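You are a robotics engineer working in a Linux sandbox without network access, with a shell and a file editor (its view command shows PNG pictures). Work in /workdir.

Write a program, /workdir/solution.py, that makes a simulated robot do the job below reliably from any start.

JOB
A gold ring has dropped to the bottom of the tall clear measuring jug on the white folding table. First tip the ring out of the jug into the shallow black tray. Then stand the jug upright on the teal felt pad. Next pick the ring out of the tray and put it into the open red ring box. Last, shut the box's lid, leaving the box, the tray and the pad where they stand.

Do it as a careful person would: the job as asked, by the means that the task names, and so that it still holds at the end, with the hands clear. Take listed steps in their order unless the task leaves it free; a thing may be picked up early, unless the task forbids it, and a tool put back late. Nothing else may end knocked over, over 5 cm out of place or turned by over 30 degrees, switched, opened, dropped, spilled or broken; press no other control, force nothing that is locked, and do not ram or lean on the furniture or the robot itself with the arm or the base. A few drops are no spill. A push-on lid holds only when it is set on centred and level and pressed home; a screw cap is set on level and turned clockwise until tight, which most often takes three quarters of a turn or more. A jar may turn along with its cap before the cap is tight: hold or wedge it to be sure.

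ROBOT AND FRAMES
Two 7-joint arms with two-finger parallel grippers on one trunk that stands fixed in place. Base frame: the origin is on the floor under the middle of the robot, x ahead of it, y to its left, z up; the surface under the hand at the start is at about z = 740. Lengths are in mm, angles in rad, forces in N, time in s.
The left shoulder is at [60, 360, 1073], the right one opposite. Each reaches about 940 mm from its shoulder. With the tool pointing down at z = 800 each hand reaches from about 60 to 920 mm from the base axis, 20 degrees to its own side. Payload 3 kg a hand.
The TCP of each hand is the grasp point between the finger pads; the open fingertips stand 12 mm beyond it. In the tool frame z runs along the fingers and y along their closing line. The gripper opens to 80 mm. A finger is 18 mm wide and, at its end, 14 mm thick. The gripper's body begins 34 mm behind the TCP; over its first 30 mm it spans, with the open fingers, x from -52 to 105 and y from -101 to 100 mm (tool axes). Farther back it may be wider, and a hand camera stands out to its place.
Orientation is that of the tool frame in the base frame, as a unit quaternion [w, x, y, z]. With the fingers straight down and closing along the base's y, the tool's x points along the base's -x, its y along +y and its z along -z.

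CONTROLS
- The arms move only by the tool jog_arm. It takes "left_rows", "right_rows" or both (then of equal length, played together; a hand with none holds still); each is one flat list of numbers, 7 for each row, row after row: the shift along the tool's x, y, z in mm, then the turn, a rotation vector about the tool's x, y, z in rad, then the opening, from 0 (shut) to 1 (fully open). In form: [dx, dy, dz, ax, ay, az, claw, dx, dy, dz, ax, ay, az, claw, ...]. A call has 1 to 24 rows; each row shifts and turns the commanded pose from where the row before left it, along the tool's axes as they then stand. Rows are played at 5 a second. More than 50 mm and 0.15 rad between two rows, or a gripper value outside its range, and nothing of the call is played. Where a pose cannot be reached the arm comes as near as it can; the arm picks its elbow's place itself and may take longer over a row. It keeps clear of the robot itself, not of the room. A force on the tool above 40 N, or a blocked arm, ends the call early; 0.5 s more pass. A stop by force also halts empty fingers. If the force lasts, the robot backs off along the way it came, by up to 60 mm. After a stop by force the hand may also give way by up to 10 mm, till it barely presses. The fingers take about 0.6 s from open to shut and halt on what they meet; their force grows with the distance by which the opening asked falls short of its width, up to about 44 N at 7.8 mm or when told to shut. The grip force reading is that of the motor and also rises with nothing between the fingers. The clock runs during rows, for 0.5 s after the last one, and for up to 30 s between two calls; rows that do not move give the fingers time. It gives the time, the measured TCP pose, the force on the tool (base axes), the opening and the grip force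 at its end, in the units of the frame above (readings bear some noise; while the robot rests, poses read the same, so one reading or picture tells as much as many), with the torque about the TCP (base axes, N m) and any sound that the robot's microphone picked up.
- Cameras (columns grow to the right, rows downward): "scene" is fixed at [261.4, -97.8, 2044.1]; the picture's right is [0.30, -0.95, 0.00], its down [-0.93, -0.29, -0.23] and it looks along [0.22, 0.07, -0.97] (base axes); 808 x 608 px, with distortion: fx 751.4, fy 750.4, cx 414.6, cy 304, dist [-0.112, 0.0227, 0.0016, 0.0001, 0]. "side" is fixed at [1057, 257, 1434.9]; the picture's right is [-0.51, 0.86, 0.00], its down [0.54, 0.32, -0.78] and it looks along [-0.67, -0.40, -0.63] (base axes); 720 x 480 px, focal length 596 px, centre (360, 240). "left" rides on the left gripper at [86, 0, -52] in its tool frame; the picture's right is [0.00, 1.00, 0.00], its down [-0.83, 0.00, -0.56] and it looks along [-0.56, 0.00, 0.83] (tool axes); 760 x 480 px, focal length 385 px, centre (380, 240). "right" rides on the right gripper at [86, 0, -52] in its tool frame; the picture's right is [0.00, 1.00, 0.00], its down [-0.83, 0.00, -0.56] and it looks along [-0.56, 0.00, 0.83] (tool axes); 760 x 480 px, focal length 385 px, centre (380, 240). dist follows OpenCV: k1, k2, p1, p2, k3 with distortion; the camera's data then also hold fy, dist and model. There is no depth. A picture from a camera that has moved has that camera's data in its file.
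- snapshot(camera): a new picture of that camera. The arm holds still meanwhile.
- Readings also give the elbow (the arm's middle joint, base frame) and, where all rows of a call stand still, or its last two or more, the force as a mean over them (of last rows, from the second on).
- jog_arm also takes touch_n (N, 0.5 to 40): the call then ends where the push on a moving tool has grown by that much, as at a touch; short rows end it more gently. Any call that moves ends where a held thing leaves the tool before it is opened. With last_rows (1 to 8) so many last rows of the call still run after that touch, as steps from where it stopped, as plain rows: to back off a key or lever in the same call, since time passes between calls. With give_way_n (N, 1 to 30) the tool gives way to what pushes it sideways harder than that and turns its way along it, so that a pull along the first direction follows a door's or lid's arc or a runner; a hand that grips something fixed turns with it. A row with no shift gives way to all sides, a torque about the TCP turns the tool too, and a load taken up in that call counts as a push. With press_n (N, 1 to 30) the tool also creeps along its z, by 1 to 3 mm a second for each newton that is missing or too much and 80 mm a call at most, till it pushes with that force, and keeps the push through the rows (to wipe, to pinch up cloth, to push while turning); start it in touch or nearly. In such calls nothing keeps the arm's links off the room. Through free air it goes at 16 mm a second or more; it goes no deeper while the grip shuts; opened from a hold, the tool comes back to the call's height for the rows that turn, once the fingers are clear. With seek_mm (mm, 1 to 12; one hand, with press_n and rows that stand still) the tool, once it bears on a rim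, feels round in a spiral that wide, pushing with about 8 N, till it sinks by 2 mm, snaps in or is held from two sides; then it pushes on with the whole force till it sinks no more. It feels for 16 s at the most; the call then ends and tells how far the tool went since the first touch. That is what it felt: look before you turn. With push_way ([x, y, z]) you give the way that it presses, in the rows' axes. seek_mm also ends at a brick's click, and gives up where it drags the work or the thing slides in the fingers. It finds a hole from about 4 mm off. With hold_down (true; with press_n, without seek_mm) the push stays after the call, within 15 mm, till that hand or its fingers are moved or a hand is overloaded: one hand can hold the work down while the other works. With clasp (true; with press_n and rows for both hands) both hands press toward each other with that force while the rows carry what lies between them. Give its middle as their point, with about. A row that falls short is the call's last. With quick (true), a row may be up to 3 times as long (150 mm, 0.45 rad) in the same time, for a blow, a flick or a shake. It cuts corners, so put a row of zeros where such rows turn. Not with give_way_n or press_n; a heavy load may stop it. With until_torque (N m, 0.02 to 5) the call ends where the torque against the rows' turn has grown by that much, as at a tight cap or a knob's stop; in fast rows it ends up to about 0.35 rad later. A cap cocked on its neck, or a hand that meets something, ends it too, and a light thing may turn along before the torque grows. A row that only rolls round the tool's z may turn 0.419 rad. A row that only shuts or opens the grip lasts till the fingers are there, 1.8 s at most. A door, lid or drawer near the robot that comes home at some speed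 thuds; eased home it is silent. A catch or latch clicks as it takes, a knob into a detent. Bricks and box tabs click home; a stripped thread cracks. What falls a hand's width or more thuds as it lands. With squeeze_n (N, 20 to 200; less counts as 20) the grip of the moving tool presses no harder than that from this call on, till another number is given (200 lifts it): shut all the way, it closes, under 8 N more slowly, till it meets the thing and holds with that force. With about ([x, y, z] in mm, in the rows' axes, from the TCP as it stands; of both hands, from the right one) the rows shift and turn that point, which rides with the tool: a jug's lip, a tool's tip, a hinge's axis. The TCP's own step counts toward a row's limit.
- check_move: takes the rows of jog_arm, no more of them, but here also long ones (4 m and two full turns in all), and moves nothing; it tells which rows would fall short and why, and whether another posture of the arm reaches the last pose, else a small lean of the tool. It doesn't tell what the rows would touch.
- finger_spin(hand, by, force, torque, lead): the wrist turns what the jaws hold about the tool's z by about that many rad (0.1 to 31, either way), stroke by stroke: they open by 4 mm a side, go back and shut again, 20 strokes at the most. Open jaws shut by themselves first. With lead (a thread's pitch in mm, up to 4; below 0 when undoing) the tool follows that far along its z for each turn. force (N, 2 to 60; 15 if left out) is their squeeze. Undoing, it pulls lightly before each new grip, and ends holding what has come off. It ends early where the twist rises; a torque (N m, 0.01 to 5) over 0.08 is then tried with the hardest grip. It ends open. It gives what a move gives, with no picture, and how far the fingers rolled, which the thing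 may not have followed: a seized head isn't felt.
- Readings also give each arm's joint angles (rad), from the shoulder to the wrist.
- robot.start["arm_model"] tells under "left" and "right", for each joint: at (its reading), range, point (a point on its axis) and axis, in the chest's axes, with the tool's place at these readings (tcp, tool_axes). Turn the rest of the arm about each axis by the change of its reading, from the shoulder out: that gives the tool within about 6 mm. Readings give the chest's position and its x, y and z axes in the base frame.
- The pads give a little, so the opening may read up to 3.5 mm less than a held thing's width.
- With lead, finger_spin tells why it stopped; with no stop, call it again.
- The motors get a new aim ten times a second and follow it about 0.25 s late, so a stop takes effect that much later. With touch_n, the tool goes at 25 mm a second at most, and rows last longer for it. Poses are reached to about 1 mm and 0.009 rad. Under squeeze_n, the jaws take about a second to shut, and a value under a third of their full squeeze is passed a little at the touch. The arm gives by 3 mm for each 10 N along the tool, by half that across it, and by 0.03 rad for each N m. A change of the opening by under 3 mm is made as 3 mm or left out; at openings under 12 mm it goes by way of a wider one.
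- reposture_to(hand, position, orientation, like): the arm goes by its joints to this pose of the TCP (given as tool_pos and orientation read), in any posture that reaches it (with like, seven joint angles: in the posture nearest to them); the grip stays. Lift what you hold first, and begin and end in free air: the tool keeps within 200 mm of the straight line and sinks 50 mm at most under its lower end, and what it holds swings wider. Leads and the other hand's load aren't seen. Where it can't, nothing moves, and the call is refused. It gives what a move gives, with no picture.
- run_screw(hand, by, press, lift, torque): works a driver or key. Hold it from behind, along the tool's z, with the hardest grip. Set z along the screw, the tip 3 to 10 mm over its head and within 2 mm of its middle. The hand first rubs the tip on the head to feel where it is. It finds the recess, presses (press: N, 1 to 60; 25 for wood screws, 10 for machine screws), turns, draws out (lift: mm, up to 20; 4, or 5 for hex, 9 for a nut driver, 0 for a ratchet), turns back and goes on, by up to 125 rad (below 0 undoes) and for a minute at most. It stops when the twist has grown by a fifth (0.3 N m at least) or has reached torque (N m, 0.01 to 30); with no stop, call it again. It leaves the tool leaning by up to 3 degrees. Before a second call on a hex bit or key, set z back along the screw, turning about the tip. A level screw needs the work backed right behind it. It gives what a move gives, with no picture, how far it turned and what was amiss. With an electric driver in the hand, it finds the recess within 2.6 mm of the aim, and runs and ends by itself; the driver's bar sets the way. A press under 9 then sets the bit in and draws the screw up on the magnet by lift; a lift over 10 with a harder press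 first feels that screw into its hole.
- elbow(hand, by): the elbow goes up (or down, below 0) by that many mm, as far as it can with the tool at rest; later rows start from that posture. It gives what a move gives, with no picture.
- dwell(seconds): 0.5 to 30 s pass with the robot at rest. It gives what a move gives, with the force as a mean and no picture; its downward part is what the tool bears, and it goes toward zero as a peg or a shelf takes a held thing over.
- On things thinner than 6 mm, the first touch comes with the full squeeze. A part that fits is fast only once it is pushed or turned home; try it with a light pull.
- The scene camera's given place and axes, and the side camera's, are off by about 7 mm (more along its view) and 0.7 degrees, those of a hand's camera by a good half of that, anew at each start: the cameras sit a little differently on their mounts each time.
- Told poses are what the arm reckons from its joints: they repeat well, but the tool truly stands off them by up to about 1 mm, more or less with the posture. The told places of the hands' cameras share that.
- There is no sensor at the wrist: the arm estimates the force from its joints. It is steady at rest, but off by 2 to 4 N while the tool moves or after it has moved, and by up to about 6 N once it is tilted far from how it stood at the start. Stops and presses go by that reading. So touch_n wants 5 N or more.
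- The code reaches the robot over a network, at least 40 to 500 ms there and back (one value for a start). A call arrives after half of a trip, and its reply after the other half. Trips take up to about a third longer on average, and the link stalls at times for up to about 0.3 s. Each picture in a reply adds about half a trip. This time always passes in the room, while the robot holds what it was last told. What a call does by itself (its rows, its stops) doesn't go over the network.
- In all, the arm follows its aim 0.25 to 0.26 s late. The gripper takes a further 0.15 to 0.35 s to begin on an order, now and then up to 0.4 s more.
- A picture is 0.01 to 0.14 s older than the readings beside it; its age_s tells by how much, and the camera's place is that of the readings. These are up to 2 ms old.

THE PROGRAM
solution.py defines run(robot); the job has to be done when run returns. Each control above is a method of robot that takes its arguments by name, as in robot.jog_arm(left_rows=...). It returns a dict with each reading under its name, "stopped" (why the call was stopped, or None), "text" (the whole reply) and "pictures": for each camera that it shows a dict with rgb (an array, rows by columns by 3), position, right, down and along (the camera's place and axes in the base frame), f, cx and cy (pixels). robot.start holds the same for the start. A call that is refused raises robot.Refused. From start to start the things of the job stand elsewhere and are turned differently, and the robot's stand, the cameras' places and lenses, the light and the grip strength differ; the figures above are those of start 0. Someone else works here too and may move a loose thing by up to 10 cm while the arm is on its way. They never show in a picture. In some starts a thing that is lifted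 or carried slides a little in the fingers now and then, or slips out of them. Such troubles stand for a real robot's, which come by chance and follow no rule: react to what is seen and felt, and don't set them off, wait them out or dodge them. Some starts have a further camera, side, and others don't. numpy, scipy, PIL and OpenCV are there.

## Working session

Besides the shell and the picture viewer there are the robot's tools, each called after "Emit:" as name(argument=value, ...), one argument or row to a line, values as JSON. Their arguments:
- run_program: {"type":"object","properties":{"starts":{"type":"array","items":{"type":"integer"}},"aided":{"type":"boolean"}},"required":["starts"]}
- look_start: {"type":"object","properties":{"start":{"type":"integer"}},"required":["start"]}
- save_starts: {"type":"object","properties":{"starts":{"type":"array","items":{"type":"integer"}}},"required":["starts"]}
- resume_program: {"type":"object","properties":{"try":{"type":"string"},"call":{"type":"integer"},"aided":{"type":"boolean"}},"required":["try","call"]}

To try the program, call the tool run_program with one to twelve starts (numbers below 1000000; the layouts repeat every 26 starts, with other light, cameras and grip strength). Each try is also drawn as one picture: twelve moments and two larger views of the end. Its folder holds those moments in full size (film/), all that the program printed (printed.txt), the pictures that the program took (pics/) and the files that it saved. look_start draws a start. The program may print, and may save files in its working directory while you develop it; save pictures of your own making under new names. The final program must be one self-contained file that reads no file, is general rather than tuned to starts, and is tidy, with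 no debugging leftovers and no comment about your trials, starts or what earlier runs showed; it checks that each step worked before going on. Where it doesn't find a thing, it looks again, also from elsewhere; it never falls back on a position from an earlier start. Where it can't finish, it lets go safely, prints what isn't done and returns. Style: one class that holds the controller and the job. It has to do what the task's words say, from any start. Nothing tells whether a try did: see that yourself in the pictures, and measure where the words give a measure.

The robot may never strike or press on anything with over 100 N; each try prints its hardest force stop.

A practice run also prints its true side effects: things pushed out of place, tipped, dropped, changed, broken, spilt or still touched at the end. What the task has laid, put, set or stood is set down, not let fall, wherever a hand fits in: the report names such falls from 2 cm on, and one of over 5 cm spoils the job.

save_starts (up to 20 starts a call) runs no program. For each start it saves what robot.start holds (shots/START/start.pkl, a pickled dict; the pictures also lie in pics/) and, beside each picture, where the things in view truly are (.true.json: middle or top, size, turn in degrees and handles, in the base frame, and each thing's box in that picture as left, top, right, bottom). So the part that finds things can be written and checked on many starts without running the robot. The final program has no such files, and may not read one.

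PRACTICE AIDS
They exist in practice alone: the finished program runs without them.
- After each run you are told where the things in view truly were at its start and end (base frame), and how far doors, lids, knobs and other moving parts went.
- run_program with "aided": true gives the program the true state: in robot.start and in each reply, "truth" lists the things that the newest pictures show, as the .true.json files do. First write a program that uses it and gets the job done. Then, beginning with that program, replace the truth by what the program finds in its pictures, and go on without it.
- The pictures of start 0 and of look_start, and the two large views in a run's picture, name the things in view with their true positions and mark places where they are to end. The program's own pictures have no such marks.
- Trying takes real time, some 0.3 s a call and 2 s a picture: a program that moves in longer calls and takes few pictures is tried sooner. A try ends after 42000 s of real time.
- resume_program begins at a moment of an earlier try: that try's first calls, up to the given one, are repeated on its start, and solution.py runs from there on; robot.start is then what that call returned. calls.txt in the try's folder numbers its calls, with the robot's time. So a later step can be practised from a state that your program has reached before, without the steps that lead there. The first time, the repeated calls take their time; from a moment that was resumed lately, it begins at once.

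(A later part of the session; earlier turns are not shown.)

```bash
cd /workdir && cat src/c_vision2.py src/d_arm.py src/e_paths.py
```

```text
def find_rings(view, spot, reach, floor):
    """The middles of ring-sized gold patches on a level floor, the most golden first."""
    plan = plan_points(np.repeat(spot[:2], 2) + reach * np.array([-1, 1, -1, 1]), 0.7, TABLE + floor + RING_HEIGHT / 2 + 1)
    pixels = project(view, plan)
    gold = sample(cv2.GaussianBlur(tint(view, "ring"), (0, 0), 0.7) * view.free, pixels)
    nearby = cv2.dilate(gold, np.ones((31, 31)))
    patches = ((gold > 0.06) & (gold > 0.4 * nearby)).astype(np.uint8)
    count, labels = cv2.connectedComponents(cv2.morphologyEx(patches, cv2.MORPH_CLOSE, np.ones((5, 5))))
    found = []
    for label in range(1, count):
        patch = labels == label
        middle, radius = cv2.minEnclosingCircle(plan[patch][:, :2].astype(np.float32))
        if 0.7 * RING_OUTER < radius < 1.6 * RING_OUTER and patch.sum() > 120:
            found.append((gold[patch].mean(), np.r_[middle, TABLE + floor + RING_HEIGHT / 2]))
    return [middle for _, middle in sorted(found, key=lambda item: -item[0])]


def texture(view):
    """A half-size picture of the fine detail alone, and its camera matrix."""
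    light = np.log(cv2.resize(cv2.GaussianBlur(view.rgb, (0, 0), 0.8), None, fx=0.5, fy=0.5,
                              interpolation=cv2.INTER_AREA) + 0.15)
    free = cv2.erode(view.free, np.ones((13, 13)))[::2, ::2]
    detail = (light - cv2.GaussianBlur(light, (0, 0), 2.5)) * free[..., None]
    centre = view.centre / 2 - 0.25 - 0.25j
    return detail, np.array([[view.focus / 2, 0, centre.real], [0, view.focus / 2, centre.imag], [0, 0, 1]])


def relief(views):
    """Points above the table that the first view shows and the others bear out at the same height."""
    def dot(a, b):
        return cv2.blur(cv2.transform(a * b, np.ones((1, 3))), (7, 7))

    (detail, lens), *others = [texture(view) for view in views]
    origin, to_ray = views[0].pose[:3, 3], views[0].pose[:3, :3] @ np.linalg.inv(lens)
    energy = dot(detail, detail)
    drops = 1 / np.linspace(1 / (origin[2] - TABLE - 330), 1 / origin[2], 110)
    likeness = np.ones((len(drops),) + energy.shape, np.float32)
    for level, drop in enumerate(drops):
        for view, (seen, other_lens) in zip(views[1:], others):
            shift = np.eye(3) - np.outer(origin - view.pose[:3, 3], Z) / drop
            warped = cv2.warpPerspective(seen, other_lens @ view.pose[:3, :3].T @ shift @ to_ray, energy.shape[::-1],
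                                         flags=cv2.INTER_LINEAR | cv2.WARP_INVERSE_MAP)
            likeness[level] = np.minimum(likeness[level], 2 * dot(detail, warped) / (energy + dot(warped, warped) + 2e-4))
    best = likeness.argmax(0)
    rivals = np.where(np.abs(np.arange(len(drops))[:, None, None] - best) > 4, likeness, 0).max(0)
    marked = (detail ** 2).sum(2) > 0.5 * energy
    rows, columns = np.nonzero(marked & (likeness.max(0) > np.maximum(rivals + 0.15, 0.6)))
    rays = np.c_[columns, rows, np.ones(len(rows))] @ to_ray.T
    points = origin - rays / rays[:, 2:] * drops[best[rows, columns], None]
    return points[(points[:, 2] > TABLE + 20) & (rays[:, 2] < -0.2)]


def find_clutter(views):
    """Points on whatever stands on the table, from views that were taken in threes."""
    clouds = [relief(group[first:] + group[:first])
              for group in zip(views[::3], views[1::3], views[2::3]) for first in range(3)]
    points = np.vstack(clouds)
    votes = sum(cKDTree(cloud).query_ball_point(points, 10, return_length=True) >= 3 for cloud in clouds)
    return np.unique(np.round(points[votes >= 2] / 12), axis=0) * 12


def without(clutter, kind, place):
    """The clutter less the points that belong to a known thing."""
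    blocks = {"jug": [((-105, -62, 0), (72, 62, 125))],
              "pad": [((-75, -55, 0), (75, 55, 15))],
              "tray": [((-100, -60, 0), (100, 60, 30))],
              "box": [((-30, -30, 0), (30, 30, 35)), ((28, -30, 0), (60, 30, 96))]}[kind]
    local = unapply(on_table(place), clutter)
    return clutter[np.min([block_gap(local, np.array(block)) for block in blocks], 0) > 20]


def filled(clutter):
    """The points together with all that lies under them."""
    below = (clutter[:, None] - np.arange(0, 400, 12)[:, None] * Z).reshape(-1, 3)
    below = below[(below[:, 2] > TABLE + 20) & (below[:, 2] % 24 == 0)]
    return np.unique(np.vstack([clutter, below]), axis=0)


# ------------------------------------------------------------------------ arms and clearance

def make_arm(model, chest):
    points = apply(chest, model["point"])
    axes = np.array(model["axis"]) @ chest[:3, :3].T
    axes /= np.linalg.norm(axes, axis=1, keepdims=True)
    twists = np.zeros((7, 4, 4))
    twists[:, :3, :3] = np.cross(np.eye(3), axes[:, None])
    twists[:, :3, 3] = np.cross(points, axes)
    tool = frame(model["tcp"], Rotation.from_matrix(np.transpose(model["tool_axes"])).as_rotvec())
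    limits = np.array(model["range"], float)
    limits[3, 0] = max(limits[3, 0], 0.65)  # short of a straight elbow
    return SimpleNamespace(zero=np.array(model["at"]), limits=limits, points=points, axes=axes,
                           twists=twists, tool=chest @ tool)


def forward(arm, joints):
    """For a stack of postures: the tool's poses, and each joint's point and axis."""
    motion = np.tile(np.eye(4), (len(joints), 1, 1))
    points, axes = [], []
    for index, twist in enumerate(arm.twists):
        points.append(motion[:, :3, :3] @ arm.points[index] + motion[:, :3, 3])
        axes.append(motion[:, :3, :3] @ arm.axes[index])
        angle = (joints[:, index] - arm.zero[index])[:, None, None]
        motion = motion @ (np.eye(4) + np.sin(angle) * twist + (1 - np.cos(angle)) * (twist @ twist))
    return motion @ arm.tool, np.stack(points, 1), np.stack(axes, 1)


def inverse(arm, goals, joints, rounds):
    """Postures for the goals, found from those given, and their slack: the angle left to the
    nearest joint limit, or -1 where the goal is out of reach."""
    low, high = arm.limits.T
    for _ in range(rounds):
        tools, points, axes = forward(arm, joints)
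        turns = Rotation.from_matrix(goals[:, :3, :3] @ tools[:, :3, :3].transpose(0, 2, 1))
        miss = np.c_[(goals - tools)[:, :3, 3] / 300, turns.as_rotvec()][..., None]
        rates = np.dstack([np.cross(axes, tools[:, None, :3, 3] - points) / 300, axes])
        jacobian = rates.transpose(0, 2, 1)
        ease = 0.1 * (np.maximum(low + 0.5 - joints, 0) - np.maximum(joints - high + 0.5, 0))
        ease[:, 2] -= 0.03 * joints[:, 2]
        pull = np.linalg.solve(jacobian @ rates + 1e-3 * np.eye(6), miss - jacobian @ ease[..., None])
        step = ease + (rates @ pull)[..., 0]
        joints = np.clip(joints + step / np.maximum(np.abs(step).max(1, keepdims=True) / 0.4, 1), low, high)
    distance, angle = apart(forward(arm, joints)[0], goals)
    slack = np.minimum(joints - low, high - joints).min(1)
    return joints, np.where((distance < 4) & (angle < 0.02), slack, -1.0)


def postures(arm, goals):
    """Elbow-up postures for the goals, and their slack."""
    joints = np.tile([0.0, 0.4, 0.0, 1.8, 0.0, 0.9, 0.0], (len(goals), 1))
    outward = goals[:, :3, 3] - 200 * goals[:, :3, 2] - arm.points[0]
    joints[:, 0] = np.arctan2(outward[:, 1], outward[:, 0])
    relative = forward(arm, joints)[0][:, :3, :3].transpose(0, 2, 1) @ goals[:, :3, :3]
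    roll = np.arctan2(relative[:, 1, 0] - relative[:, 0, 1], relative[:, 0, 0] + relative[:, 1, 1])
    middle = arm.limits[6].mean()
    joints[:, 6] = (roll - middle + math.pi) % (2 * math.pi) - math.pi + middle
    return inverse(arm, goals, joints, 25)


def follow(arm, joints, paths):
    """The postures along a stack of paths, each begun in its own posture, and the least slack."""
    trail, slack = [joints], np.full(len(paths), np.inf)
    for start, end in zip(paths.transpose(1, 0, 2, 3), paths.transpose(1, 0, 2, 3)[1:]):
        distance, angle = apart(start, end)
        steps = int(max(distance.max() / 60, angle.max() / 0.35)) + 1
        for step in range(1, steps + 1):
            joints, left = inverse(arm, between(start, end, step / steps), joints, 4)
            trail.append(joints)
            slack = np.minimum(slack, left)
    return np.stack(trail, 1), slack


def arm_balls(tools, points):
    """Balls (x, y, z, radius) that fill forearm and wrist, for a stack of postures."""
    flange = tools[:, :3, 3] - 170 * tools[:, :3, 2]
    wrist = tools[:, :3, 3] - 260 * tools[:, :3, 2]
    forearm = [points[:, 3] + share * (points[:, 4] - points[:, 3]) for share in np.linspace(0, 1, 6)]
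    centres = np.stack(forearm + [(points[:, 4] + wrist) / 2, wrist, flange], 1)
    return np.dstack([centres, np.full(centres.shape[:2], 65.0)])


def balls(points, radius):
    return np.c_[points, np.full(len(points), radius)]


def thing_balls(kind, place, lid):
    """Small balls along the edges by which a thing could be struck."""
    if kind == "jug":
        lines = jug_lines() + [circle(radius, height) for radius, height in ((52, 45), (56, 85))]
        lines.append([(-96, 0, 92), (-96, 0, 25)])
        return balls(apply(on_table(place), np.vstack([strokes(line, 10, False)[0] for line in lines])), 5)
    if kind == "tray":
        lines = [rounded(np.subtract(TRAY_HALF, 1), 9, TRAY_RIM - 1)]
    elif kind == "box":
        lines = [rounded((BOX_HALF - 2, BOX_HALF - 2), 4, BOX_RIM - 2)]
    else:
        lines = [rounded((28, 28), 2, thick) - (LID_LENGTH - 30) * X for thick in (2, LID_THICK - 2)]
        lines.append(grid([2 - CLASP_TIP], [-6, 6], [4.5]))
        lines = [apply(lid_frame(lid), line) for line in lines]
    return balls(apply(on_table(place), np.vstack([strokes(line, 4)[0] for line in lines])), 2)


def block_gap(points, block):
    outside = np.abs(points - block.mean(0)) - (block[1] - block[0]) / 2
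    return np.linalg.norm(np.maximum(outside, 0), axis=-1) + np.minimum(outside.max(-1), 0)


def jug_gap(points):
    height = points[..., 2]
    radius = JUG_FOOT + (JUG_RIM - JUG_FOOT) * np.clip(height / JUG_HEIGHT, 0, 1)
    outside = np.stack([np.hypot(points[..., 0], points[..., 1]) - radius, -height, height - JUG_HEIGHT], -1)
    return np.linalg.norm(np.maximum(outside, 0), axis=-1) + np.minimum(outside.max(-1), 0)


def clearance(arm, trail, obstacles, opening, hold):
    """The least gap to the obstacles and the table for each posture. Gaps at the fingers and at
    a held jug count threefold, as these have to come close to things."""
    tools, points, _ = forward(arm, trail)
    corners = np.vstack([grid(*block.T) for block in HAND_BLOCKS])
    gaps = np.minimum((tools[:, 2, :3] @ corners.T).min(1) + tools[:, 2, 3] - TABLE - PAD_TOP, 50)
    links = arm_balls(tools, points)
    for radius in np.unique(obstacles[:, 3]):
        tree = cKDTree(obstacles[obstacles[:, 3] == radius, :3])
        gaps = np.minimum(gaps, (tree.query(links[..., :3], distance_upper_bound=250)[0] - links[..., 3]).min(1) - radius)
    for first in range(0, len(tools), 200):
        some = tools[first:first + 200]
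        local = (obstacles[:, :3] - some[:, None, :3, 3]) @ some[:, :3, :3]
        which, ball = np.nonzero((local ** 2).sum(-1) < (240 + obstacles[:, 3]) ** 2)
        near, radius = local[which, ball], obstacles[ball, 3]
        found = [block_gap(near, block) - radius for block in HAND_BLOCKS]
        found += [3 * (block_gap(near, block) - radius) for block in finger_blocks(opening)]
        if hold is not None:
            found.append(3 * (jug_gap(apply(hold, near)) - radius))
        np.minimum.at(gaps, first + which, np.min(found, 0))
    return gaps


def whole_arm(arm, joints, hold):
    """Balls that fill an arm, its hand and the jug if it holds one."""
    tools, points, _ = forward(arm, joints[None])
    centres = grid([0, 55], [-60, 0, 60], [-50])
    if hold is not None:
        centres = np.vstack([centres, unapply(hold, grid([-40, 10], [0], [40, 90]))])
    return np.vstack([arm_balls(tools, points)[0], balls(apply(tools[0], centres), 65)])


def hidden_share(eyes, targets, blockers):
    """For each eye, the share of the targets that lie behind one of the balls."""
    sights = (targets - eyes[:, None])[:, :, None]
    centres = (blockers[:, :3] - eyes[:, None])[:, None]
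    along = np.clip((sights * centres).sum(-1) / (sights ** 2).sum(-1), 0, 1)
    return (np.linalg.norm(centres - along[..., None] * sights, axis=-1) < blockers[:, 3]).any(2).mean(1)


# ------------------------------------------------------------------------------------- paths

def raised(pose, height):
    return frame(height * Z) @ pose


def backed(pose, distance):
    return pose @ frame(-distance * Z)


def leans(*angles):
    """No lean, and each of the angles toward eight sides, as rotation vectors."""
    return [np.zeros(3)] + [angle * DEG * heading(side * math.pi / 4) for angle in angles for side in range(8)]


def aimed(target, distance, yaw, lean):
    """A tool pose whose camera looks down and shows the target above the fingers."""
    camera = spin(lean) @ spin(yaw * Z) @ spin(math.pi * (X + Y) / math.sqrt(2))
    camera[:3, 3] = target - distance * camera[:3, :3] @ (0, -0.13, 1)
    return camera @ np.linalg.inv(CAMERA)


def tilted(spot, yaw, tilt, height):
    """The jug tilted with its lip over the spot and its lowest point this high over the table."""
    lip = height + max(JUG_HEIGHT * math.cos(tilt) - (JUG_LIP[0] - JUG_FOOT) * math.sin(tilt), 0)
    return on_table((spot[0], spot[1], yaw), lip) @ spin(tilt * Y) @ frame(-JUG_LIP)


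def pour_path(tray, yaw, lift):
    """The jug's poses from where its hand's camera sees the tray to the steepest tilt."""
    along = np.abs(heading(yaw - tray[2])[:2]) + 1e-6
    behind = np.clip(min(TRAY_HALF / along) - 45, 0, 30)
    spot = tray[:2] - behind * heading(yaw)[:2]
    stages = ((45, max(lift, 50)), (75, 42), (88, 28), (98, 16), (108, 11), (120, 11))
    return [tilted(spot, yaw, tilt * DEG, height) for tilt, height in stages]


def tips_at(tool, opening, spot, height, inward=0.0):
    """The tool, turned as given, with the middle of its fingertips over the spot and their lowest
    corner this high over the table. With inward, the point that far toward the lowest edge is."""
    pose = tool.copy()
    corners = tip_corners(tool, opening)
    lowest = corners[corners[:, 2] < corners[:, 2].min() + 0.5].mean(0)
    point = (1 - inward) * corners.mean(0) + inward * lowest
    pose[:3, 3] = spot[0] - point[0], spot[1] - point[1], TABLE + height - lowest[2]
    return pose


def tip_corners(tool, opening):
    side = opening / 2 + FINGER_THICK
    return grid([-FINGER_HALF, FINGER_HALF], [-side, side], [TIP]) @ tool[:3, :3].T


def lid_path(tool, start):
    """Poses of the shut fingers, in the box's frame, that roll the lid from start to nearly shut.

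    A push from behind would slide the light box. So the fingertips bear down on the lid's top,
    which holds the box on the table, and move as far as the point that they touch.
    """
    across = np.arange(-24, 25, 1.0)
    skin = np.vstack([grid([-CLASP_TIP], across[np.abs(across) <= CLASP_HALF], np.linspace(*CLASP_SPAN, 5)),
                      grid([-LID_LENGTH], across, np.arange(0, LID_THICK, 1.0)),
                      grid(np.arange(-LID_LENGTH, -30, 1.0), across, [LID_THICK])])
    summit = max(apply(lid_frame(start), skin), key=lambda point: point[2])
    pose = tips_at(tool, 0, (0, 0), -TABLE, 0.5)
    pose[0, 3] = summit[0] - tip_corners(tool, 0)[:, 0].min() - 6
    path = []
    for angle in np.arange(start, 11 * DEG, -4 * DEG):
        points = apply(lid_frame(angle), skin)
        local = unapply(pose, points)
        rise = (local[:, 2] - TIP) / pose[2, 2]
        under = (np.abs(local[:, :2] - np.outer(rise, pose[2, :2])) <= (FINGER_HALF, FINGER_THICK)).all(1)
        if not under.any():
            return []
        touch = np.argmax(np.where(under, rise, -np.inf))
        preload = np.interp(angle, (65 * DEG, 82 * DEG), (0, 2))
        path.append(raised(pose, rise[touch] - preload))
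        pose[0, 3] -= (points[touch, 2] - HINGE[2]) * 4 * DEG
    return path
```

```bash
cd /workdir && cat src/f_job.py
```

```text
# --------------------------------------------------------------------------------------- job

PARKING = {"left": (380, 560, 1150), "right": (380, -560, 1150)}
SURVEY = {"left": [(390, 110, 1220, 3), (540, 130, 1220, 15), (470, 10, 1220, 18)],
          "right": [(390, -200, 1220, 3), (540, -230, 1220, 15), (480, -100, 1220, 18),
                    (550, -50, 1290, 34), (620, -130, 1240, 34), (560, -200, 1300, 34)]}
SEARCH_SPOTS = [(x, y) for x in (560, 760, 360) for y in (100, -150, -400)]
PINCH_OPENING = 34.0
GOOD_MATCH = {"jug": 0.5, "pad": 0.5, "tray": 0.6, "box": 0.55}


class RingJob:
    """Drives the two arms through the job. Each step returns whether it saw that it worked."""

    def __init__(self, robot):
        self.robot = robot
        self.state = dict(robot.start)
        turn = Rotation.from_matrix(np.transpose(self.state["chest axes"])).as_rotvec()
        chest = frame(self.state["chest position"], turn)
        self.arms = {hand: make_arm(self.state["arm_model"][hand], chest) for hand in HANDS}
        self.asked = {hand: FULL_OPENING for hand in HANDS}
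        self.mounts = {hand: calibrate(self.state["pictures"][hand], self.width(hand)) for hand in HANDS}
        self.places = {}
        self.lid = LID_OPEN
        self.clutter = None
        self.busy = None
        self.hold = None
        self.least = None
        self.ring = None

    # ------------------------------------------------------------------------- readings, moves

    def call(self, control, **arguments):
        reply = getattr(self.robot, control)(**arguments)
        self.state.update(reply)
        return reply

    def tool(self, hand):
        w, x, y, z = self.state[hand + "_orientation"]
        return frame(self.state[hand + "_tool_pos"], Rotation.from_quat([x, y, z, w]).as_rotvec())

    def joints(self, hand):
        return np.array(self.state[hand + "_joint angles"])

    def width(self, hand):
        return self.state[hand + "_grip_width"]

    def rows(self, hand, path, step, turn):
        rows, here = [], self.tool(hand)
        for goal in path:
            distance, angle = apart(here, goal)
            count = max(math.ceil(distance / step), math.ceil(angle / turn), 1)
            start = here
            for index in range(1, count + 1):
                there = between(start[None], goal[None], index / count)[0]
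                change = np.linalg.inv(here) @ there
                rows.append([*change[:3, 3].tolist(), *Rotation.from_matrix(change[:3, :3]).as_rotvec().tolist(),
                             self.asked[hand] / FULL_OPENING])
                here = there
        return rows

    def move(self, hand, path, step=30.0, turn=0.12, **options):
        """Take the tool along straight lines through the poses; tell whether it got to the last."""
        rows = self.rows(hand, path, step, turn)
        for first in range(0, len(rows), 24):
            if self.call("jog_arm", **{hand + "_rows": sum(rows[first:first + 24], [])}, **options)["stopped"]:
                return False
        return apart(self.tool(hand), path[-1])[0] < 6

    def creep(self, hand, goal, force=9.0):
        """Move slowly till the goal or a touch; tell whether the goal was reached."""
        for _ in range(3):
            before = self.tool(hand)
            if self.move(hand, [goal], step=4, turn=0.03, touch_n=force):
                return True
            if apart(before, self.tool(hand))[0] < 4:
                break
        return False

    def grip(self, hand, opening):
        self.asked[hand] = float(opening)
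        self.call("jog_arm", **{hand + "_rows": [0.0] * 6 + [self.asked[hand] / FULL_OPENING]})
        return self.width(hand)

    def view(self, hand):
        self.call("dwell", seconds=0.5)
        picture = self.call("snapshot", camera=hand)["pictures"][hand]
        return make_view(picture, self.tool(hand), self.width(hand), self.mounts[hand])

    # -------------------------------------------------------------------------------- planning

    def obstacles(self, hand, ignore=(), parking=False):
        """Balls for the clutter, the things that stand, and the other arm as it will wait."""
        other = OTHER[hand]
        arm, joints = self.arms[other], self.joints(other)
        if other != self.busy and not parking:
            joints = postures(arm, frame(PARKING[other])[None] @ pointing_down(0))[0][0]
        parts = [whole_arm(arm, joints, self.hold if other == self.busy else None)]
        if self.clutter is not None:
            parts.append(balls(filled(self.clutter), 8))
        for part, kind in (("jug", "jug"), ("tray", "tray"), ("box", "box"), ("lid", "box")):
            if kind in self.places and part not in ignore and not (part == "jug" and self.hold is not None):
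                parts.append(thing_balls(part, self.places[kind], self.lid))
        return np.vstack(parts)

    def rank(self, hand, paths, costs, opening, hold=None, ignore=(), from_here=False):
        """The paths that the arm can follow clear of things, as plans, the best first."""
        arm, paths = self.arms[hand], np.array(paths)
        if from_here:
            start = np.tile(self.tool(hand), (len(paths), 1, 1, 1))
            trail, slack = follow(arm, np.tile(self.joints(hand), (len(paths), 1)), np.hstack([start, paths]))
            trail = trail[:, 1:]
        else:
            joints, first = postures(arm, paths[:, 0])
            trail, slack = follow(arm, joints, paths)
            slack = np.minimum(slack, first)
        usable = np.flatnonzero(slack > 0.02)
        if not len(usable):
            return []
        gaps = clearance(arm, trail[usable].reshape(-1, 7), self.obstacles(hand, ignore), opening, hold)
        ease = np.minimum(60 * slack, 20) - 8 * np.maximum(np.abs(trail[..., 2]).max(1) - 0.8, 0) - costs
        plans = [SimpleNamespace(hand=hand, index=index, path=list(paths[index]), joints=trail[index, 0],
                                 gap=gap, score=min(gap, 35) + 2 * min(gap, 12) + ease[index])
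                 for index, gap in zip(usable, gaps.reshape(len(usable), -1).min(1)) if gap > 0]
        return sorted(plans, key=lambda plan: -plan.score)

    def best(self, plans, purpose):
        if not plans:
            raise RuntimeError(f"there is no clear way to {purpose}")
        return max(plans, key=lambda plan: plan.score)

    def reachable(self, plans, purpose):
        """The best of some plans from the present pose that the robot itself finds in reach."""
        for plan in plans[:12]:
            rows = self.rows(plan.hand, plan.path, 400, 0.8)[:24]
            if "short" not in self.robot.check_move(**{plan.hand + "_rows": sum(rows, [])})["text"]:
                return plan
        return self.best(plans, purpose)

    def travel(self, hand, goal, joints, parking=False):
        """Go up, across by the joints and down to the goal, no higher than is needed."""
        if not parking:
            self.park(OTHER[hand])
        arm, ends = self.arms[hand], np.array([self.tool(hand), goal])
        known = np.array([self.joints(hand), joints])
        inward = (arm.points[0] - ends[:, :3, 3]) * (1, 1, 0)
        inward /= np.linalg.norm(inward, axis=1, keepdims=True)
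        obstacles, ways = self.obstacles(hand, parking=parking), []
        levels = (1120,) if self.clutter is None else (0, 860, 920, 990, 1060, 1130)
        for level, slant in itertools.product(levels, (0, 0.5, 1)):
            rise = np.maximum(level - ends[:, 2, 3], 0)
            tops = ends.copy()
            tops[:, :3, 3] += rise[:, None] * (Z + slant * inward)
            high, slack = inverse(arm, tops, known, 12)
            trail = np.vstack([np.linspace(known[0], high[0], 6)[1:], np.linspace(high[0], high[1], 24),
                               np.linspace(high[1], known[1], 6)[:-1]])
            gap = clearance(arm, trail, obstacles, self.width(hand), None).min()
            ways.append((min(gap, 30) - 0.01 * rise.sum() * (1 + slant) - 100 * (slack.min() < 0), tops, high))
        _, tops, high = max(ways, key=lambda way: way[0])
        if apart(tops[0], ends[0])[0] > 3:
            self.move(hand, [tops[0]])
        self.reposture(hand, tops[1], high[1], 2)
        if apart(self.tool(hand), goal)[0] > 5:
            self.move(hand, [goal])

    def reposture(self, hand, goal, joints, splits):
        x, y, z, w = Rotation.from_matrix(goal[:3, :3]).as_quat().tolist()
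        try:
            self.call("reposture_to", hand=hand, position=goal[:3, 3].tolist(), orientation=[w, x, y, z],
                      like=joints.tolist())
        except self.robot.Refused:
            if not splits:
                raise
            halfway = (self.joints(hand) + joints) / 2
            self.reposture(hand, forward(self.arms[hand], halfway[None])[0][0], halfway, splits - 1)
            self.reposture(hand, goal, joints, splits - 1)

    def park(self, hand):
        """Take a hand out of the way, unless it is at work."""
        goal = frame(PARKING[hand]) @ pointing_down(0)
        if hand != self.busy and apart(self.tool(hand), goal)[0] > 20:
            self.travel(hand, goal, postures(self.arms[hand], goal[None])[0][0], parking=True)

    # --------------------------------------------------------------------------------- looking

    def look(self, target, distance, earlier=(), hands=HANDS):
        """A view down at the target by a free hand, from somewhere other than the earlier views."""
        options = [(yaw * DEG, lean) for yaw in range(0, 360, 30) for lean in leans(14, 28, 40)]
        poses = np.array([aimed(target, distance, yaw, lean) for yaw, lean in options])
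        cameras = poses @ CAMERA
        costs = np.array([60 * np.linalg.norm(lean) for _, lean in options])
        for view in earlier:
            shift, angle = apart(cameras, view.pose)
            costs += 0.4 * np.maximum(120 - shift, 0) + 10 * np.maximum(1 - angle, 0)
        if self.busy:
            around = target + np.vstack([circle(radius, 0)[::4] for radius in (30, 80)])
            blockers = whole_arm(self.arms[self.busy], self.joints(self.busy), self.hold)
            costs += 150 * hidden_share(cameras[:, :3, 3], around, blockers)
        plans = []
        for hand in set(hands) - {self.busy}:
            for plan in self.rank(hand, poses[:, None], costs, self.width(hand)):
                plan.score -= 2 * np.abs(plan.joints - self.joints(hand)).sum()
                plans.append(plan)
        if not plans:
            return None
        plan = max(plans, key=lambda plan: plan.score)
        self.travel(plan.hand, plan.path[0], plan.joints)
        return self.view(plan.hand)

    def note(self, kind, score, place):
        """Keep a thing's place if the match is good."""
        if score > GOOD_MATCH[kind]:
            self.places[kind] = place
            self.clutter = without(self.clutter, kind, place)
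        return score > GOOD_MATCH[kind]

    def find(self, kind, hands=HANDS):
        """Look for a thing where it was last seen, then from other sides and all over the table."""
        height, distance = {"jug": (90, 340), "box": (40, 300)}.get(kind, (0, 380))
        spots = [self.places[kind][:2]] * 3 * (kind in self.places) if kind in self.places else []
        spots += SEARCH_SPOTS
        views, followed = [], False
        while spots:
            view = self.look(np.r_[spots.pop(0), TABLE + height], distance + 70 * bool(views), views[-2:], hands)
            if view:
                views.append(view)
                score, place = find_thing(view, kind, self.lid)
                if self.note(kind, score, place):
                    return view
                followed = not followed and score > 0.6 * GOOD_MATCH[kind]
                if followed:
                    spots.insert(0, place[:2])
        raise RuntimeError(f"the {kind} can't be found")

    def stayed(self, kind, tolerance):
        """Whether another look finds the thing where it was thought to be."""
        before = self.places[kind]
        self.find(kind)
        if self.busy:
            self.park(OTHER[self.busy])
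        turned = math.sin(self.places[kind][2] - before[2])
        return np.linalg.norm((self.places[kind] - before)[:2]) < tolerance and abs(turned) < 0.15

    def box_stayed(self, hand):
        """Whether the hand's own camera shows the box close to its place, which is then refined."""
        return self.note("box", *refine(self.view(hand), "box", [self.places["box"]], self.lid, 0.45))

    def survey(self):
        views = []
        for hand, stations in SURVEY.items():
            for *position, tilt in stations:
                pose = aimed(np.array(position, float), 0, 0, -tilt * DEG * Y)
                self.travel(hand, pose, postures(self.arms[hand], pose[None])[0][0])
                views.append(self.view(hand))
        self.clutter = find_clutter(views)
        for kind in GOOD_MATCH:
            self.note(kind, *max((find_thing(view, kind) for view in views[:7]), key=lambda match: match[0]))
        for kind in GOOD_MATCH:
            if kind not in self.places:
                self.find(kind)
        return True

    # ------------------------------------------------------------------------------------- jug

    def holding_jug(self):
        """Whether the jug is still between the fingers; if it has left them, the hand backs off."""
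        if self.hold is not None and self.width(self.busy) < HANDLE_WIDTH - 8:
            self.release(self.busy, 66)
        return self.hold is not None

    def release(self, hand, opening):
        self.grip(hand, opening)
        self.busy = self.hold = None
        self.move(hand, [backed(self.tool(hand), 70)], step=18)

    def pours(self, start):
        """Paths of the jug from a pose to the tray and back to a safe tilt, with their costs."""
        tray = self.places["tray"]
        paths, costs = [], []
        for yaw, lift in itertools.product(np.arange(0, 360, 15) * DEG, (45, 125)):
            pour = pour_path(tray, yaw, lift)
            paths.append([raised(start, max(TABLE + lift - start[2, 3], 0)), *pour, pour[1], pour[0]])
            costs.append(12 * math.sin(yaw - tray[2]) ** 2 + 0.1 * lift + 5 * apart(start, pour[0])[1])
        return np.array(paths), np.array(costs)

    def set_downs(self, start):
        """Paths of the jug from a pose to its stand on the pad, with their costs."""
        pad = self.places["pad"]
        paths, costs = [], []
        for yaw, lift in itertools.product(np.arange(0, 360, 15) * DEG, (45, 125)):
            stand = on_table((pad[0], pad[1], yaw), PAD_TOP)
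            paths.append([raised(start, max(TABLE + lift - start[2, 3], 0)), raised(stand, lift), stand])
            costs.append(0.1 * lift + 5 * apart(start, stand)[1])
        return np.array(paths), np.array(costs)

    def take_jug(self, errands):
        """Take the jug by its handle, with a hand and a hold that suit the errand."""
        jug = on_table(self.places["jug"])
        paths, costs = errands(jug)
        plans = []
        for hand, side, lean in itertools.product(HANDS, (0, math.pi), (45, 30, 58)):
            hold = frame(JUG_HOLD) @ pointing_down(side, -lean * DEG * Y)
            approach = np.tile([backed(jug @ hold, 70), jug @ hold], (len(paths), 1, 1, 1))
            for plan in self.rank(hand, np.hstack([approach, paths @ hold]), costs + 0.4 * abs(lean - 45),
                                  HANDLE_WIDTH, hold, ignore=["jug"])[:1]:
                plan.hold = hold
                plans.append(plan)
        plan = self.best(plans, "take the jug")
        self.grip(plan.hand, 66)
        self.travel(plan.hand, plan.path[0], plan.joints)
        self.busy = plan.hand
        if not self.stayed("jug", 12):
            self.busy = None
            return False
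        if self.creep(plan.hand, on_table(self.places["jug"]) @ plan.hold):
            if abs(self.grip(plan.hand, 0) - HANDLE_WIDTH) < 4:
                self.hold = plan.hold
                return True
        self.release(plan.hand, 66)
        self.find("jug")
        return False

    def carry(self, errands, purpose):
        """The best path of the tool for the held jug, from where it is now."""
        paths, costs = errands(self.tool(self.busy) @ np.linalg.inv(self.hold))
        plans = self.rank(self.busy, paths @ self.hold, costs, HANDLE_WIDTH, self.hold, from_here=True)
        return self.reachable(plans, purpose).path

    def empty_jug(self):
        if not self.holding_jug() and not self.take_jug(self.pours):
            return False
        hand, path = self.busy, self.carry(self.pours, "tip the jug over the tray")
        if not (self.move(hand, path[:2], step=22, turn=0.08) and self.holding_jug() and self.stayed("tray", 10)):
            return False
        if self.move(hand, path[2:4], step=14, turn=0.08):
            self.move(hand, path[4:7], step=5, turn=0.03, touch_n=14)
        self.move(hand, path[7:], step=22, turn=0.1)
        self.ring = self.ring_in("tray", self.find("tray"))
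        self.park(OTHER[hand])
        return self.ring is not None

    def stand_jug(self):
        if not self.holding_jug() and not self.take_jug(self.set_downs):
            return False
        hand, path = self.busy, self.carry(self.set_downs, "bring the jug to the pad")
        if not (self.move(hand, path[:2], step=22, turn=0.08) and self.holding_jug()):
            return False
        self.move(hand, [raised(path[2], 20)], step=15)
        self.creep(hand, raised(path[2], -8), force=5)
        stand = path[2] @ np.linalg.inv(self.hold)
        self.places["jug"] = np.r_[stand[:2, 3], math.atan2(stand[1, 0], stand[0, 0])]
        self.release(hand, 60)
        self.note("pad", *find_thing(self.find("jug"), "pad"))
        return np.linalg.norm((self.places["jug"] - self.places["pad"])[:2]) < 20

    # ------------------------------------------------------------------------------------ ring

    def ring_in(self, kind, view):
        """Where the view shows the ring in the tray or in the box, if it does."""
        half, floor = (TRAY_HALF, TRAY_FLOOR) if kind == "tray" else ((BOX_HALF - 8,) * 2, BOX_FLOOR)
        place = self.places[kind]
        for ring in find_rings(view, place, 1.3 * half[0] + 15, floor):
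            if (np.abs(unapply(on_table(place), ring)[:2]) < half).all():
                return ring
        return None

    def picks(self, hand):
        """Plans to pinch the ring where it lies, clear of the tray's walls."""
        tray = on_table(self.places["tray"])
        local = unapply(tray, self.ring)[:2]
        spot = self.ring - tray[:3, :2] @ (np.sign(local) * np.clip(np.abs(local) - TRAY_HALF + 19, 0, 2))
        floor = self.ring[2] - RING_HEIGHT / 2 - TABLE
        paths, costs = [], []
        for yaw, lean in itertools.product(range(0, 360, 10), (0, -15, 15, -28, 28)):
            tool = pointing_down(self.places["tray"][2] + yaw * DEG) @ spin(lean * DEG * Y)
            pinch = tips_at(tool, PINCH_OPENING, spot, floor + 2.5, 0.45)
            paths.append([raised(pinch, 55), raised(pinch, 15), pinch])
            costs.append(abs(lean))
        return self.rank(hand, paths, costs, PINCH_OPENING)

    def deposits(self, hand):
        """Plans to bring the pinched ring to the box's mouth, clear of the lid."""
        box = self.places["box"]
        paths, costs = [], []
        for yaw, lean in itertools.product(range(0, 360, 15), leans(10, 20, 30, 40)):
            tool = spin(box[2] * Z) @ pointing_down(yaw * DEG, lean)
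            mouth = tips_at(tool, 2 * RING_OUTER, apply(on_table(box), -3 * X), BOX_RIM + 1)
            paths.append([frame(-20 * heading(box[2])) @ backed(mouth, 70), backed(mouth, 25), mouth])
            costs.append(3 * (apply(mouth, TIP * Z)[2] - TABLE - BOX_RIM) + 10 * np.linalg.norm(lean))
        return self.rank(hand, paths, costs, 2 * RING_OUTER + 6, ignore=["box"])

    def take_ring(self):
        """Pinch the ring with a hand that also reaches the box; return that hand, or None."""
        self.ring = self.ring_in("tray", self.find("tray"))
        if self.ring is None:
            return None
        plans = []
        for hand in HANDS:
            for pick, deposit in zip(self.picks(hand)[:1], self.deposits(hand)):
                pick.score += deposit.score
                plans.append(pick)
        plan = self.best(plans, "pick up the ring")
        hand = plan.hand
        self.grip(hand, PINCH_OPENING)
        self.travel(hand, plan.path[0], plan.joints)
        seen = find_rings(self.view(hand), self.ring, 30, self.ring[2] - RING_HEIGHT / 2 - TABLE)
        if not seen or np.linalg.norm(seen[0] - self.ring) > 8:
            return None
        above, close, pinch = (frame(seen[0] - self.ring) @ pose for pose in plan.path)
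        self.move(hand, [raised(close, 10)], step=12)
        if self.creep(hand, pinch, force=7):
            self.grip(hand, 0)
        self.move(hand, [above], step=12)
        return hand if self.holding_ring(hand) else None

    def holding_ring(self, hand):
        return self.asked[hand] == 0 and self.width(hand) > 3

    def box_ring(self):
        hand = next((hand for hand in HANDS if self.holding_ring(hand)), None) or self.take_ring()
        if not hand:
            return False
        plan = self.best(self.deposits(hand), "bring the ring to the box")
        planned = on_table(self.places["box"])
        self.travel(hand, plan.path[0], plan.joints)
        if not self.holding_ring(hand):
            return False
        if not self.box_stayed(hand):
            self.find("box", [hand])
            return False
        above, close, mouth = (on_table(self.places["box"]) @ np.linalg.inv(planned) @ pose for pose in plan.path)
        self.move(hand, [close], step=12)
        self.creep(hand, mouth, force=7)
        if apart(self.tool(hand), mouth)[0] < 8:
            self.grip(hand, self.width(hand) + 7)
        self.move(hand, [close, above], step=12)
        return not self.holding_ring(hand) and self.ring_in("box", self.find("box")) is not None

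    # ------------------------------------------------------------------------------------- lid

    def shut_lid(self):
        box = on_table(self.places["box"])
        rolls, paths, costs = [], [], []
        for yaw, lean in itertools.product(range(0, 360, 15), leans(10, 20, 30)):
            tool = pointing_down(yaw * DEG, lean)
            press = raised(tips_at(tool, 0, -8 * X, BOX_RIM + LID_THICK, 0.8), -TABLE)
            roll = lid_path(tool, self.lid) if self.lid > 15 * DEG else [raised(press, 15)]
            if roll:
                rolls.append((roll, press))
                paths.append(box @ np.array([raised(roll[0], 40), roll[0], roll[len(roll) // 2], roll[-1], press]))
                costs.append(15 * math.cos(yaw * DEG) ** 2 + 30 * np.linalg.norm(lean) + 20 * max(tool[0, 2], 0))
        plan = self.best([plan for hand in HANDS for plan in self.rank(hand, paths, costs, 0, ignore=["box", "lid"])],
                         "shut the lid")
        hand, (roll, press) = plan.hand, rolls[plan.index]
        self.grip(hand, 0)
        self.travel(hand, plan.path[0], plan.joints)
        if not self.box_stayed(hand):
            self.find("box")
            return False
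        box = on_table(self.places["box"])
        self.move(hand, [box @ raised(roll[0], 10)], step=10)
        self.move(hand, [box @ pose for pose in roll], step=6)
        self.move(hand, [box @ raised(roll[-1], 10), box @ raised(press, 20)], step=10)
        self.creep(hand, box @ raised(press, -10), force=9)
        self.move(hand, [box @ raised(press, 70)], step=20)
        self.grip(hand, FULL_OPENING)
        return self.lid_angle() == 0

    def lid_angle(self):
        """Look at the box from the side and note how far its lid stands open."""
        view = self.look(np.r_[self.places["box"][:2], TABLE + 40], 260)
        matches = [(*refine(view, "box", [self.places["box"]], angle * DEG), angle * DEG)
                   for angle in (0, 10, 20, 35, 50, 65, 80, 100)]
        score, place, self.lid = max(matches, key=lambda match: match[0])
        self.note("box", score, place)
        return self.lid

    def run(self):
        steps = [(self.survey, "find the things"),
                 (self.empty_jug, "tip the ring into the tray"),
                 (self.stand_jug, "stand the jug on the pad"),
                 (self.box_ring, "put the ring into the box"),
                 (self.shut_lid, "shut the lid")]
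        for step, name in steps:
            if not any(step() for _ in range(3)):
                print("Not done:", name)
                return
        for hand in HANDS:
            self.park(hand)


def run(robot):
    RingJob(robot).run()
```

```bash
cd /workdir && cat wrap.py pv.py tv.py && ls runs | tail -20
```

```text
"""dev wrapper: logs truth + decisions to log.txt, saves views"""
import sys,pickle,time,traceback,numpy as np
sys.path.insert(0,'/workdir')
import job,tv
from job import *
NAMES={'measuring jug':'jug','parts tray':'tray','felt sleeve':'pad','ring':'ring','ring box':'box','ring box lid':'lid'}
def launch(robot,body=None,save=True):
    f=open('log.txt','w'); T={}; prev={}; S=dict(n=0,v=0,t=0)
    def lp(*a): print(*a,file=f,flush=True)
    r1=lambda a,n=0:np.round(np.asarray(a,float),n).tolist() if n else np.round(np.asarray(a,float)).astype(int).tolist()
    def note(r):
        out=[]
        for t in r.get('truth') or []:
            n=t['name']; T[n]=t; v=np.r_[t['centre'],t.get('yaw',t.get('now')) or 0,t.get('tilt') or 0]
            if n in prev and np.abs(v-prev[n]).max()>1.5: out.append(f"{NAMES.get(n,n)}{r1(v)}"); prev[n]=v
            prev.setdefault(n,v)
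        return out
    note(robot.start)
    class P:
        start=robot.start; Refused=robot.Refused
        def __getattr__(s,name):
            def g(**kw):
                S['n']+=1
                try: r=getattr(robot,name)(**kw)
                except robot.Refused as e: lp(S["n"],name,"REFUSED",str(e)[:200],[r1(v,2) for v in kw.values() if isinstance(v,list)]); raise
                h=kw.get('hand') or kw.get('camera') or next((k[:-5] for k in kw if k.endswith('_rows')),None)
                out=note(r); st=r.get('stopped'); S['t']=r.get('clock',S['t'])
                if name=='check_move':
                    if 'short' in r['text']: lp(S['n'],'check:',r['text'][:150])
                elif name in('jog_arm','reposture_to'):
                    lp(S['n'],f"{S['t']:.0f}s",name[:3],h[0],r1(r[h+'_tool_pos'],1),'w',r[h+'_grip_width'],'Fz',r[h+'_wrist_force'][2],*out,*(['STOP',st[:90]] if st else []),*(['HEARD',r['heard']] if r.get('heard') else []),*(['SHORT'] if 'short' in r['text'] else []))
                elif out: lp(S['n'],name,*out)
                return r
            return g
    mv=job.make_view
    def make_view(pic,tool,w,mount):
        v=mv(pic,tool,w,mount); v.n=S['v']; S['v']+=1
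        if save: pickle.dump(dict(pic={k:pic[k] for k in('rgb','f','cx','cy')},tool=tool,w=w,mount=mount,truth=dict(T)),open(f'v{v.n:02d}.pkl','wb'))
        return v
    job.make_view=make_view
    def spy(mod,name,fmt):
        o=getattr(mod,name)
        def g(*a,**k):
            r=o(*a,**k); s=fmt(r,*a,**k)
            if s: lp('  ',s)
            return r
        setattr(mod,name,g)
    def ft(r,v,k,*a):
        if v.n<11 and not S.get('surveyed'): return
        e=r1(tv.perr(r[1],tv.tplace(T,k),k),1) if tv.KN[k] in T else r1(r[1],1)
        return f'v{v.n} {k} {r[0]:.2f} err {e}'
    spy(job,'find_thing',ft)
    spy(job,'refine',lambda r,v,k,st,lid,share=0:len(st)==1 and k=='box' and f'lid {lid/DEG:.0f} '+ft(r,v,k))
    spy(job,'find_rings',lambda r,v,*a:f"v{v.n} rings {[r1(x-(T['ring']['centre'] if 'ring' in T else 0),1) for x in r[:3]]}")
    spy(RingJob,'best',lambda r,s,p,w:None if w.startswith('look') else f'plan {w}: {r.hand} #{r.index} gap {r.gap:.0f} score {r.score:.0f} q {r1(r.joints,1)}')
    spy(RingJob,'reachable',lambda r,s,p,w:f'plan {w}: {r.hand} #{r.index} gap {r.gap:.0f} score {r.score:.0f}')
    for n in('survey','empty_jug','stand_jug','box_ring','shut_lid','take_jug','take_ring'):
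        if hasattr(RingJob,n): spy(RingJob,n,lambda r,s,*a,n=n:S.update(surveyed=1) or f'== {n} {r} t={S["t"]:.0f} cpu={time.process_time():.0f}')
    J=RingJob(P()); J.lp=lp; J.T=T
    try: (body or RingJob.run)(J)
    except Exception as e: lp(traceback.format_exc()[-900:]); print("EXC",repr(e)[:100])
import sys,pickle,cv2; from mont import mont
def load(f):
    from job import make_view
    d=pickle.load(open(f,'rb')); v=make_view(d['pic'],d['tool'],d['w'],d['mount']); v.truth=d['truth']; v.raw=d['pic']['rgb']; v.tool=d['tool']; return v
if __name__=='__main__':
    ims=[]
    for a in sys.argv[3:]:
        r,ns=a.split(':')
        for n in ns.split(','):
            im=pickle.load(open(f'runs/{r.replace("_","_start")}/v{int(n):02d}.pkl','rb'))['pic']['rgb'][...,::-1].copy(); cv2.putText(im,f'{r}:{n}',(3,20),0,0.7,(0,255,255),2); ims.append(im)
    mont(ims,'v/a.png',int(sys.argv[1]),float(sys.argv[2]))
import sys,glob,pickle,time; from job import *
KN={'jug':'measuring jug','pad':'felt sleeve','tray':'parts tray','box':'ring box'}
def tplace(T,k):
    t=T[KN[k]]; y=t['yaw']*DEG; c=np.array(t['centre'][:2])
    if k=='jug': return np.r_[c-15*heading(y)[:2],y+math.pi]
    return np.r_[c,y+(0 if k=='tray' else math.pi/2)]
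def perr(p,t,k):
    per=math.pi*(1 if k in('pad','tray') else 2); return p[0]-t[0],p[1]-t[1],((p[2]-t[2]+per/2)%per-per/2)/DEG
def T4(pR):
    T=np.eye(4);T[:3,3]=pR[0];T[:3,:3]=pR[1];return T
if __name__=='__main__':
  for r in sorted(glob.glob('runs/008_*')):
    for h,L in(('left','L'),('right','R')):
        M=None
        for f in sorted(glob.glob(f'{r}/{L}?.pkl'))[:4]:
            d=pickle.load(open(f,'rb'))
            if M is None: t=time.time(); M=calibrate(d,d[h+'_w']); print('cal',(M-CAMERA)[:3,3].round(1),round(time.time()-t,2))
            v=make_view(d,T4(d[h+'_pose']),d[h+'_w'],M); out=[]; t=time.time()
            for k in KN:
                s,p=find_thing(v,k); e=perr(p,tplace(d['truth'],k),k); out.append(f'{k} {s:.2f} '+('%4.1f %4.1f %4.1f'%e if abs(e[0])+abs(e[1])<30 else '      --      '))
            print(f[-8:-4],*out,round(time.time()-t,1),sep=' | ')
005_start24
006_start2
006_start24
007_start12
007_start2
007_start24
008_start0
008_start4
008_start8
009_start0
009_start13
009_start17
009_start18
009_start2
009_start9
010_start13
011_start1
011_start16
012_start1
012_start8
```

```bash
cd /workdir && cat solution.py; for r in 012_start1 012_start8; do echo == $r; tail -n 28 runs/$r/log.txt | cut -c1-260; done; ls runs/012_start1
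```

```text
import sys; sys.path.insert(0,'/workdir')
import wrap
def run(robot): wrap.launch(robot)
== 012_start1
    self.travel(plan.hand, plan.path[0], plan.joints)
    ~~~~~~~~~~~^^^^^^^^^^^^^^^^^^^^^^^^^^^^^^^^^^^^^^
  File "/workdir/job.py", line 838, in travel
    self.reposture(hand, tops[1], high[1], 2)
    ~~~~~~~~~~~~~~^^^^^^^^^^^^^^^^^^^^^^^^^^^
  File "/workdir/job.py", line 852, in reposture
    self.reposture(hand, goal, joints, splits - 1)
    ~~~~~~~~~~~~~~^^^^^^^^^^^^^^^^^^^^^^^^^^^^^^^^
  File "/workdir/job.py", line 852, in reposture
    self.reposture(hand, goal, joints, splits - 1)
    ~~~~~~~~~~~~~~^^^^^^^^^^^^^^^^^^^^^^^^^^^^^^^^
  File "/workdir/job.py", line 845, in reposture
    self.call("reposture_to", hand=hand, position=goal[:3, 3].tolist(), orientation=[w, x, y, z],
    ~~~~~~~~~^^^^^^^^^^^^^^^^^^^^^^^^^^^^^^^^^^^^^^^^^^^^^^^^^^^^^^^^^^^^^^^^^^^^^^^^^^^^^^^^^^^^
              like=joints.tolist())
              ^^^^^^^^^^^^^^^^^^^^^
  File "/workdir/job.py", line 710, in call
    reply = getattr(self.robot, control)(**arguments)
  File "/workdir/wrap.py", line 24, in g
    try: r=getattr(robot,name)(**kw)
           ~~~~~~~~~~~~~~~~~~~^^^^^^
           ~~~~~~~~~~~~^^
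Refused: it found no way there; nothing moved

== 012_start8
    self.travel(plan.hand, plan.path[0], plan.joints)
    ~~~~~~~~~~~^^^^^^^^^^^^^^^^^^^^^^^^^^^^^^^^^^^^^^
  File "/workdir/job.py", line 838, in travel
    self.reposture(hand, tops[1], high[1], 2)
    ~~~~~~~~~~~~~~^^^^^^^^^^^^^^^^^^^^^^^^^^^
  File "/workdir/job.py", line 852, in reposture
    self.reposture(hand, goal, joints, splits - 1)
    ~~~~~~~~~~~~~~^^^^^^^^^^^^^^^^^^^^^^^^^^^^^^^^
  File "/workdir/job.py", line 852, in reposture
    self.reposture(hand, goal, joints, splits - 1)
    ~~~~~~~~~~~~~~^^^^^^^^^^^^^^^^^^^^^^^^^^^^^^^^
  File "/workdir/job.py", line 845, in reposture
    self.call("reposture_to", hand=hand, position=goal[:3, 3].tolist(), orientation=[w, x, y, z],
    ~~~~~~~~~^^^^^^^^^^^^^^^^^^^^^^^^^^^^^^^^^^^^^^^^^^^^^^^^^^^^^^^^^^^^^^^^^^^^^^^^^^^^^^^^^^^^
              like=joints.tolist())
              ^^^^^^^^^^^^^^^^^^^^^
  File "/workdir/job.py", line 710, in call
    reply = getattr(self.robot, control)(**arguments)
  File "/workdir/wrap.py", line 24, in g
    try: r=getattr(robot,name)(**kw)
           ~~~~~~~~~~~~~~~~~~~^^^^^^
           ~~~~~~~~~~~~^^
Refused: it found no way there; nothing moved

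calls.txt
film
film.png
log.txt
pics
printed.txt
solution.py
v00.pkl
v01.pkl
v02.pkl
v03.pkl
v04.pkl
v05.pkl
v06.pkl
v07.pkl
v08.pkl
v09.pkl
v10.pkl
v11.pkl
```

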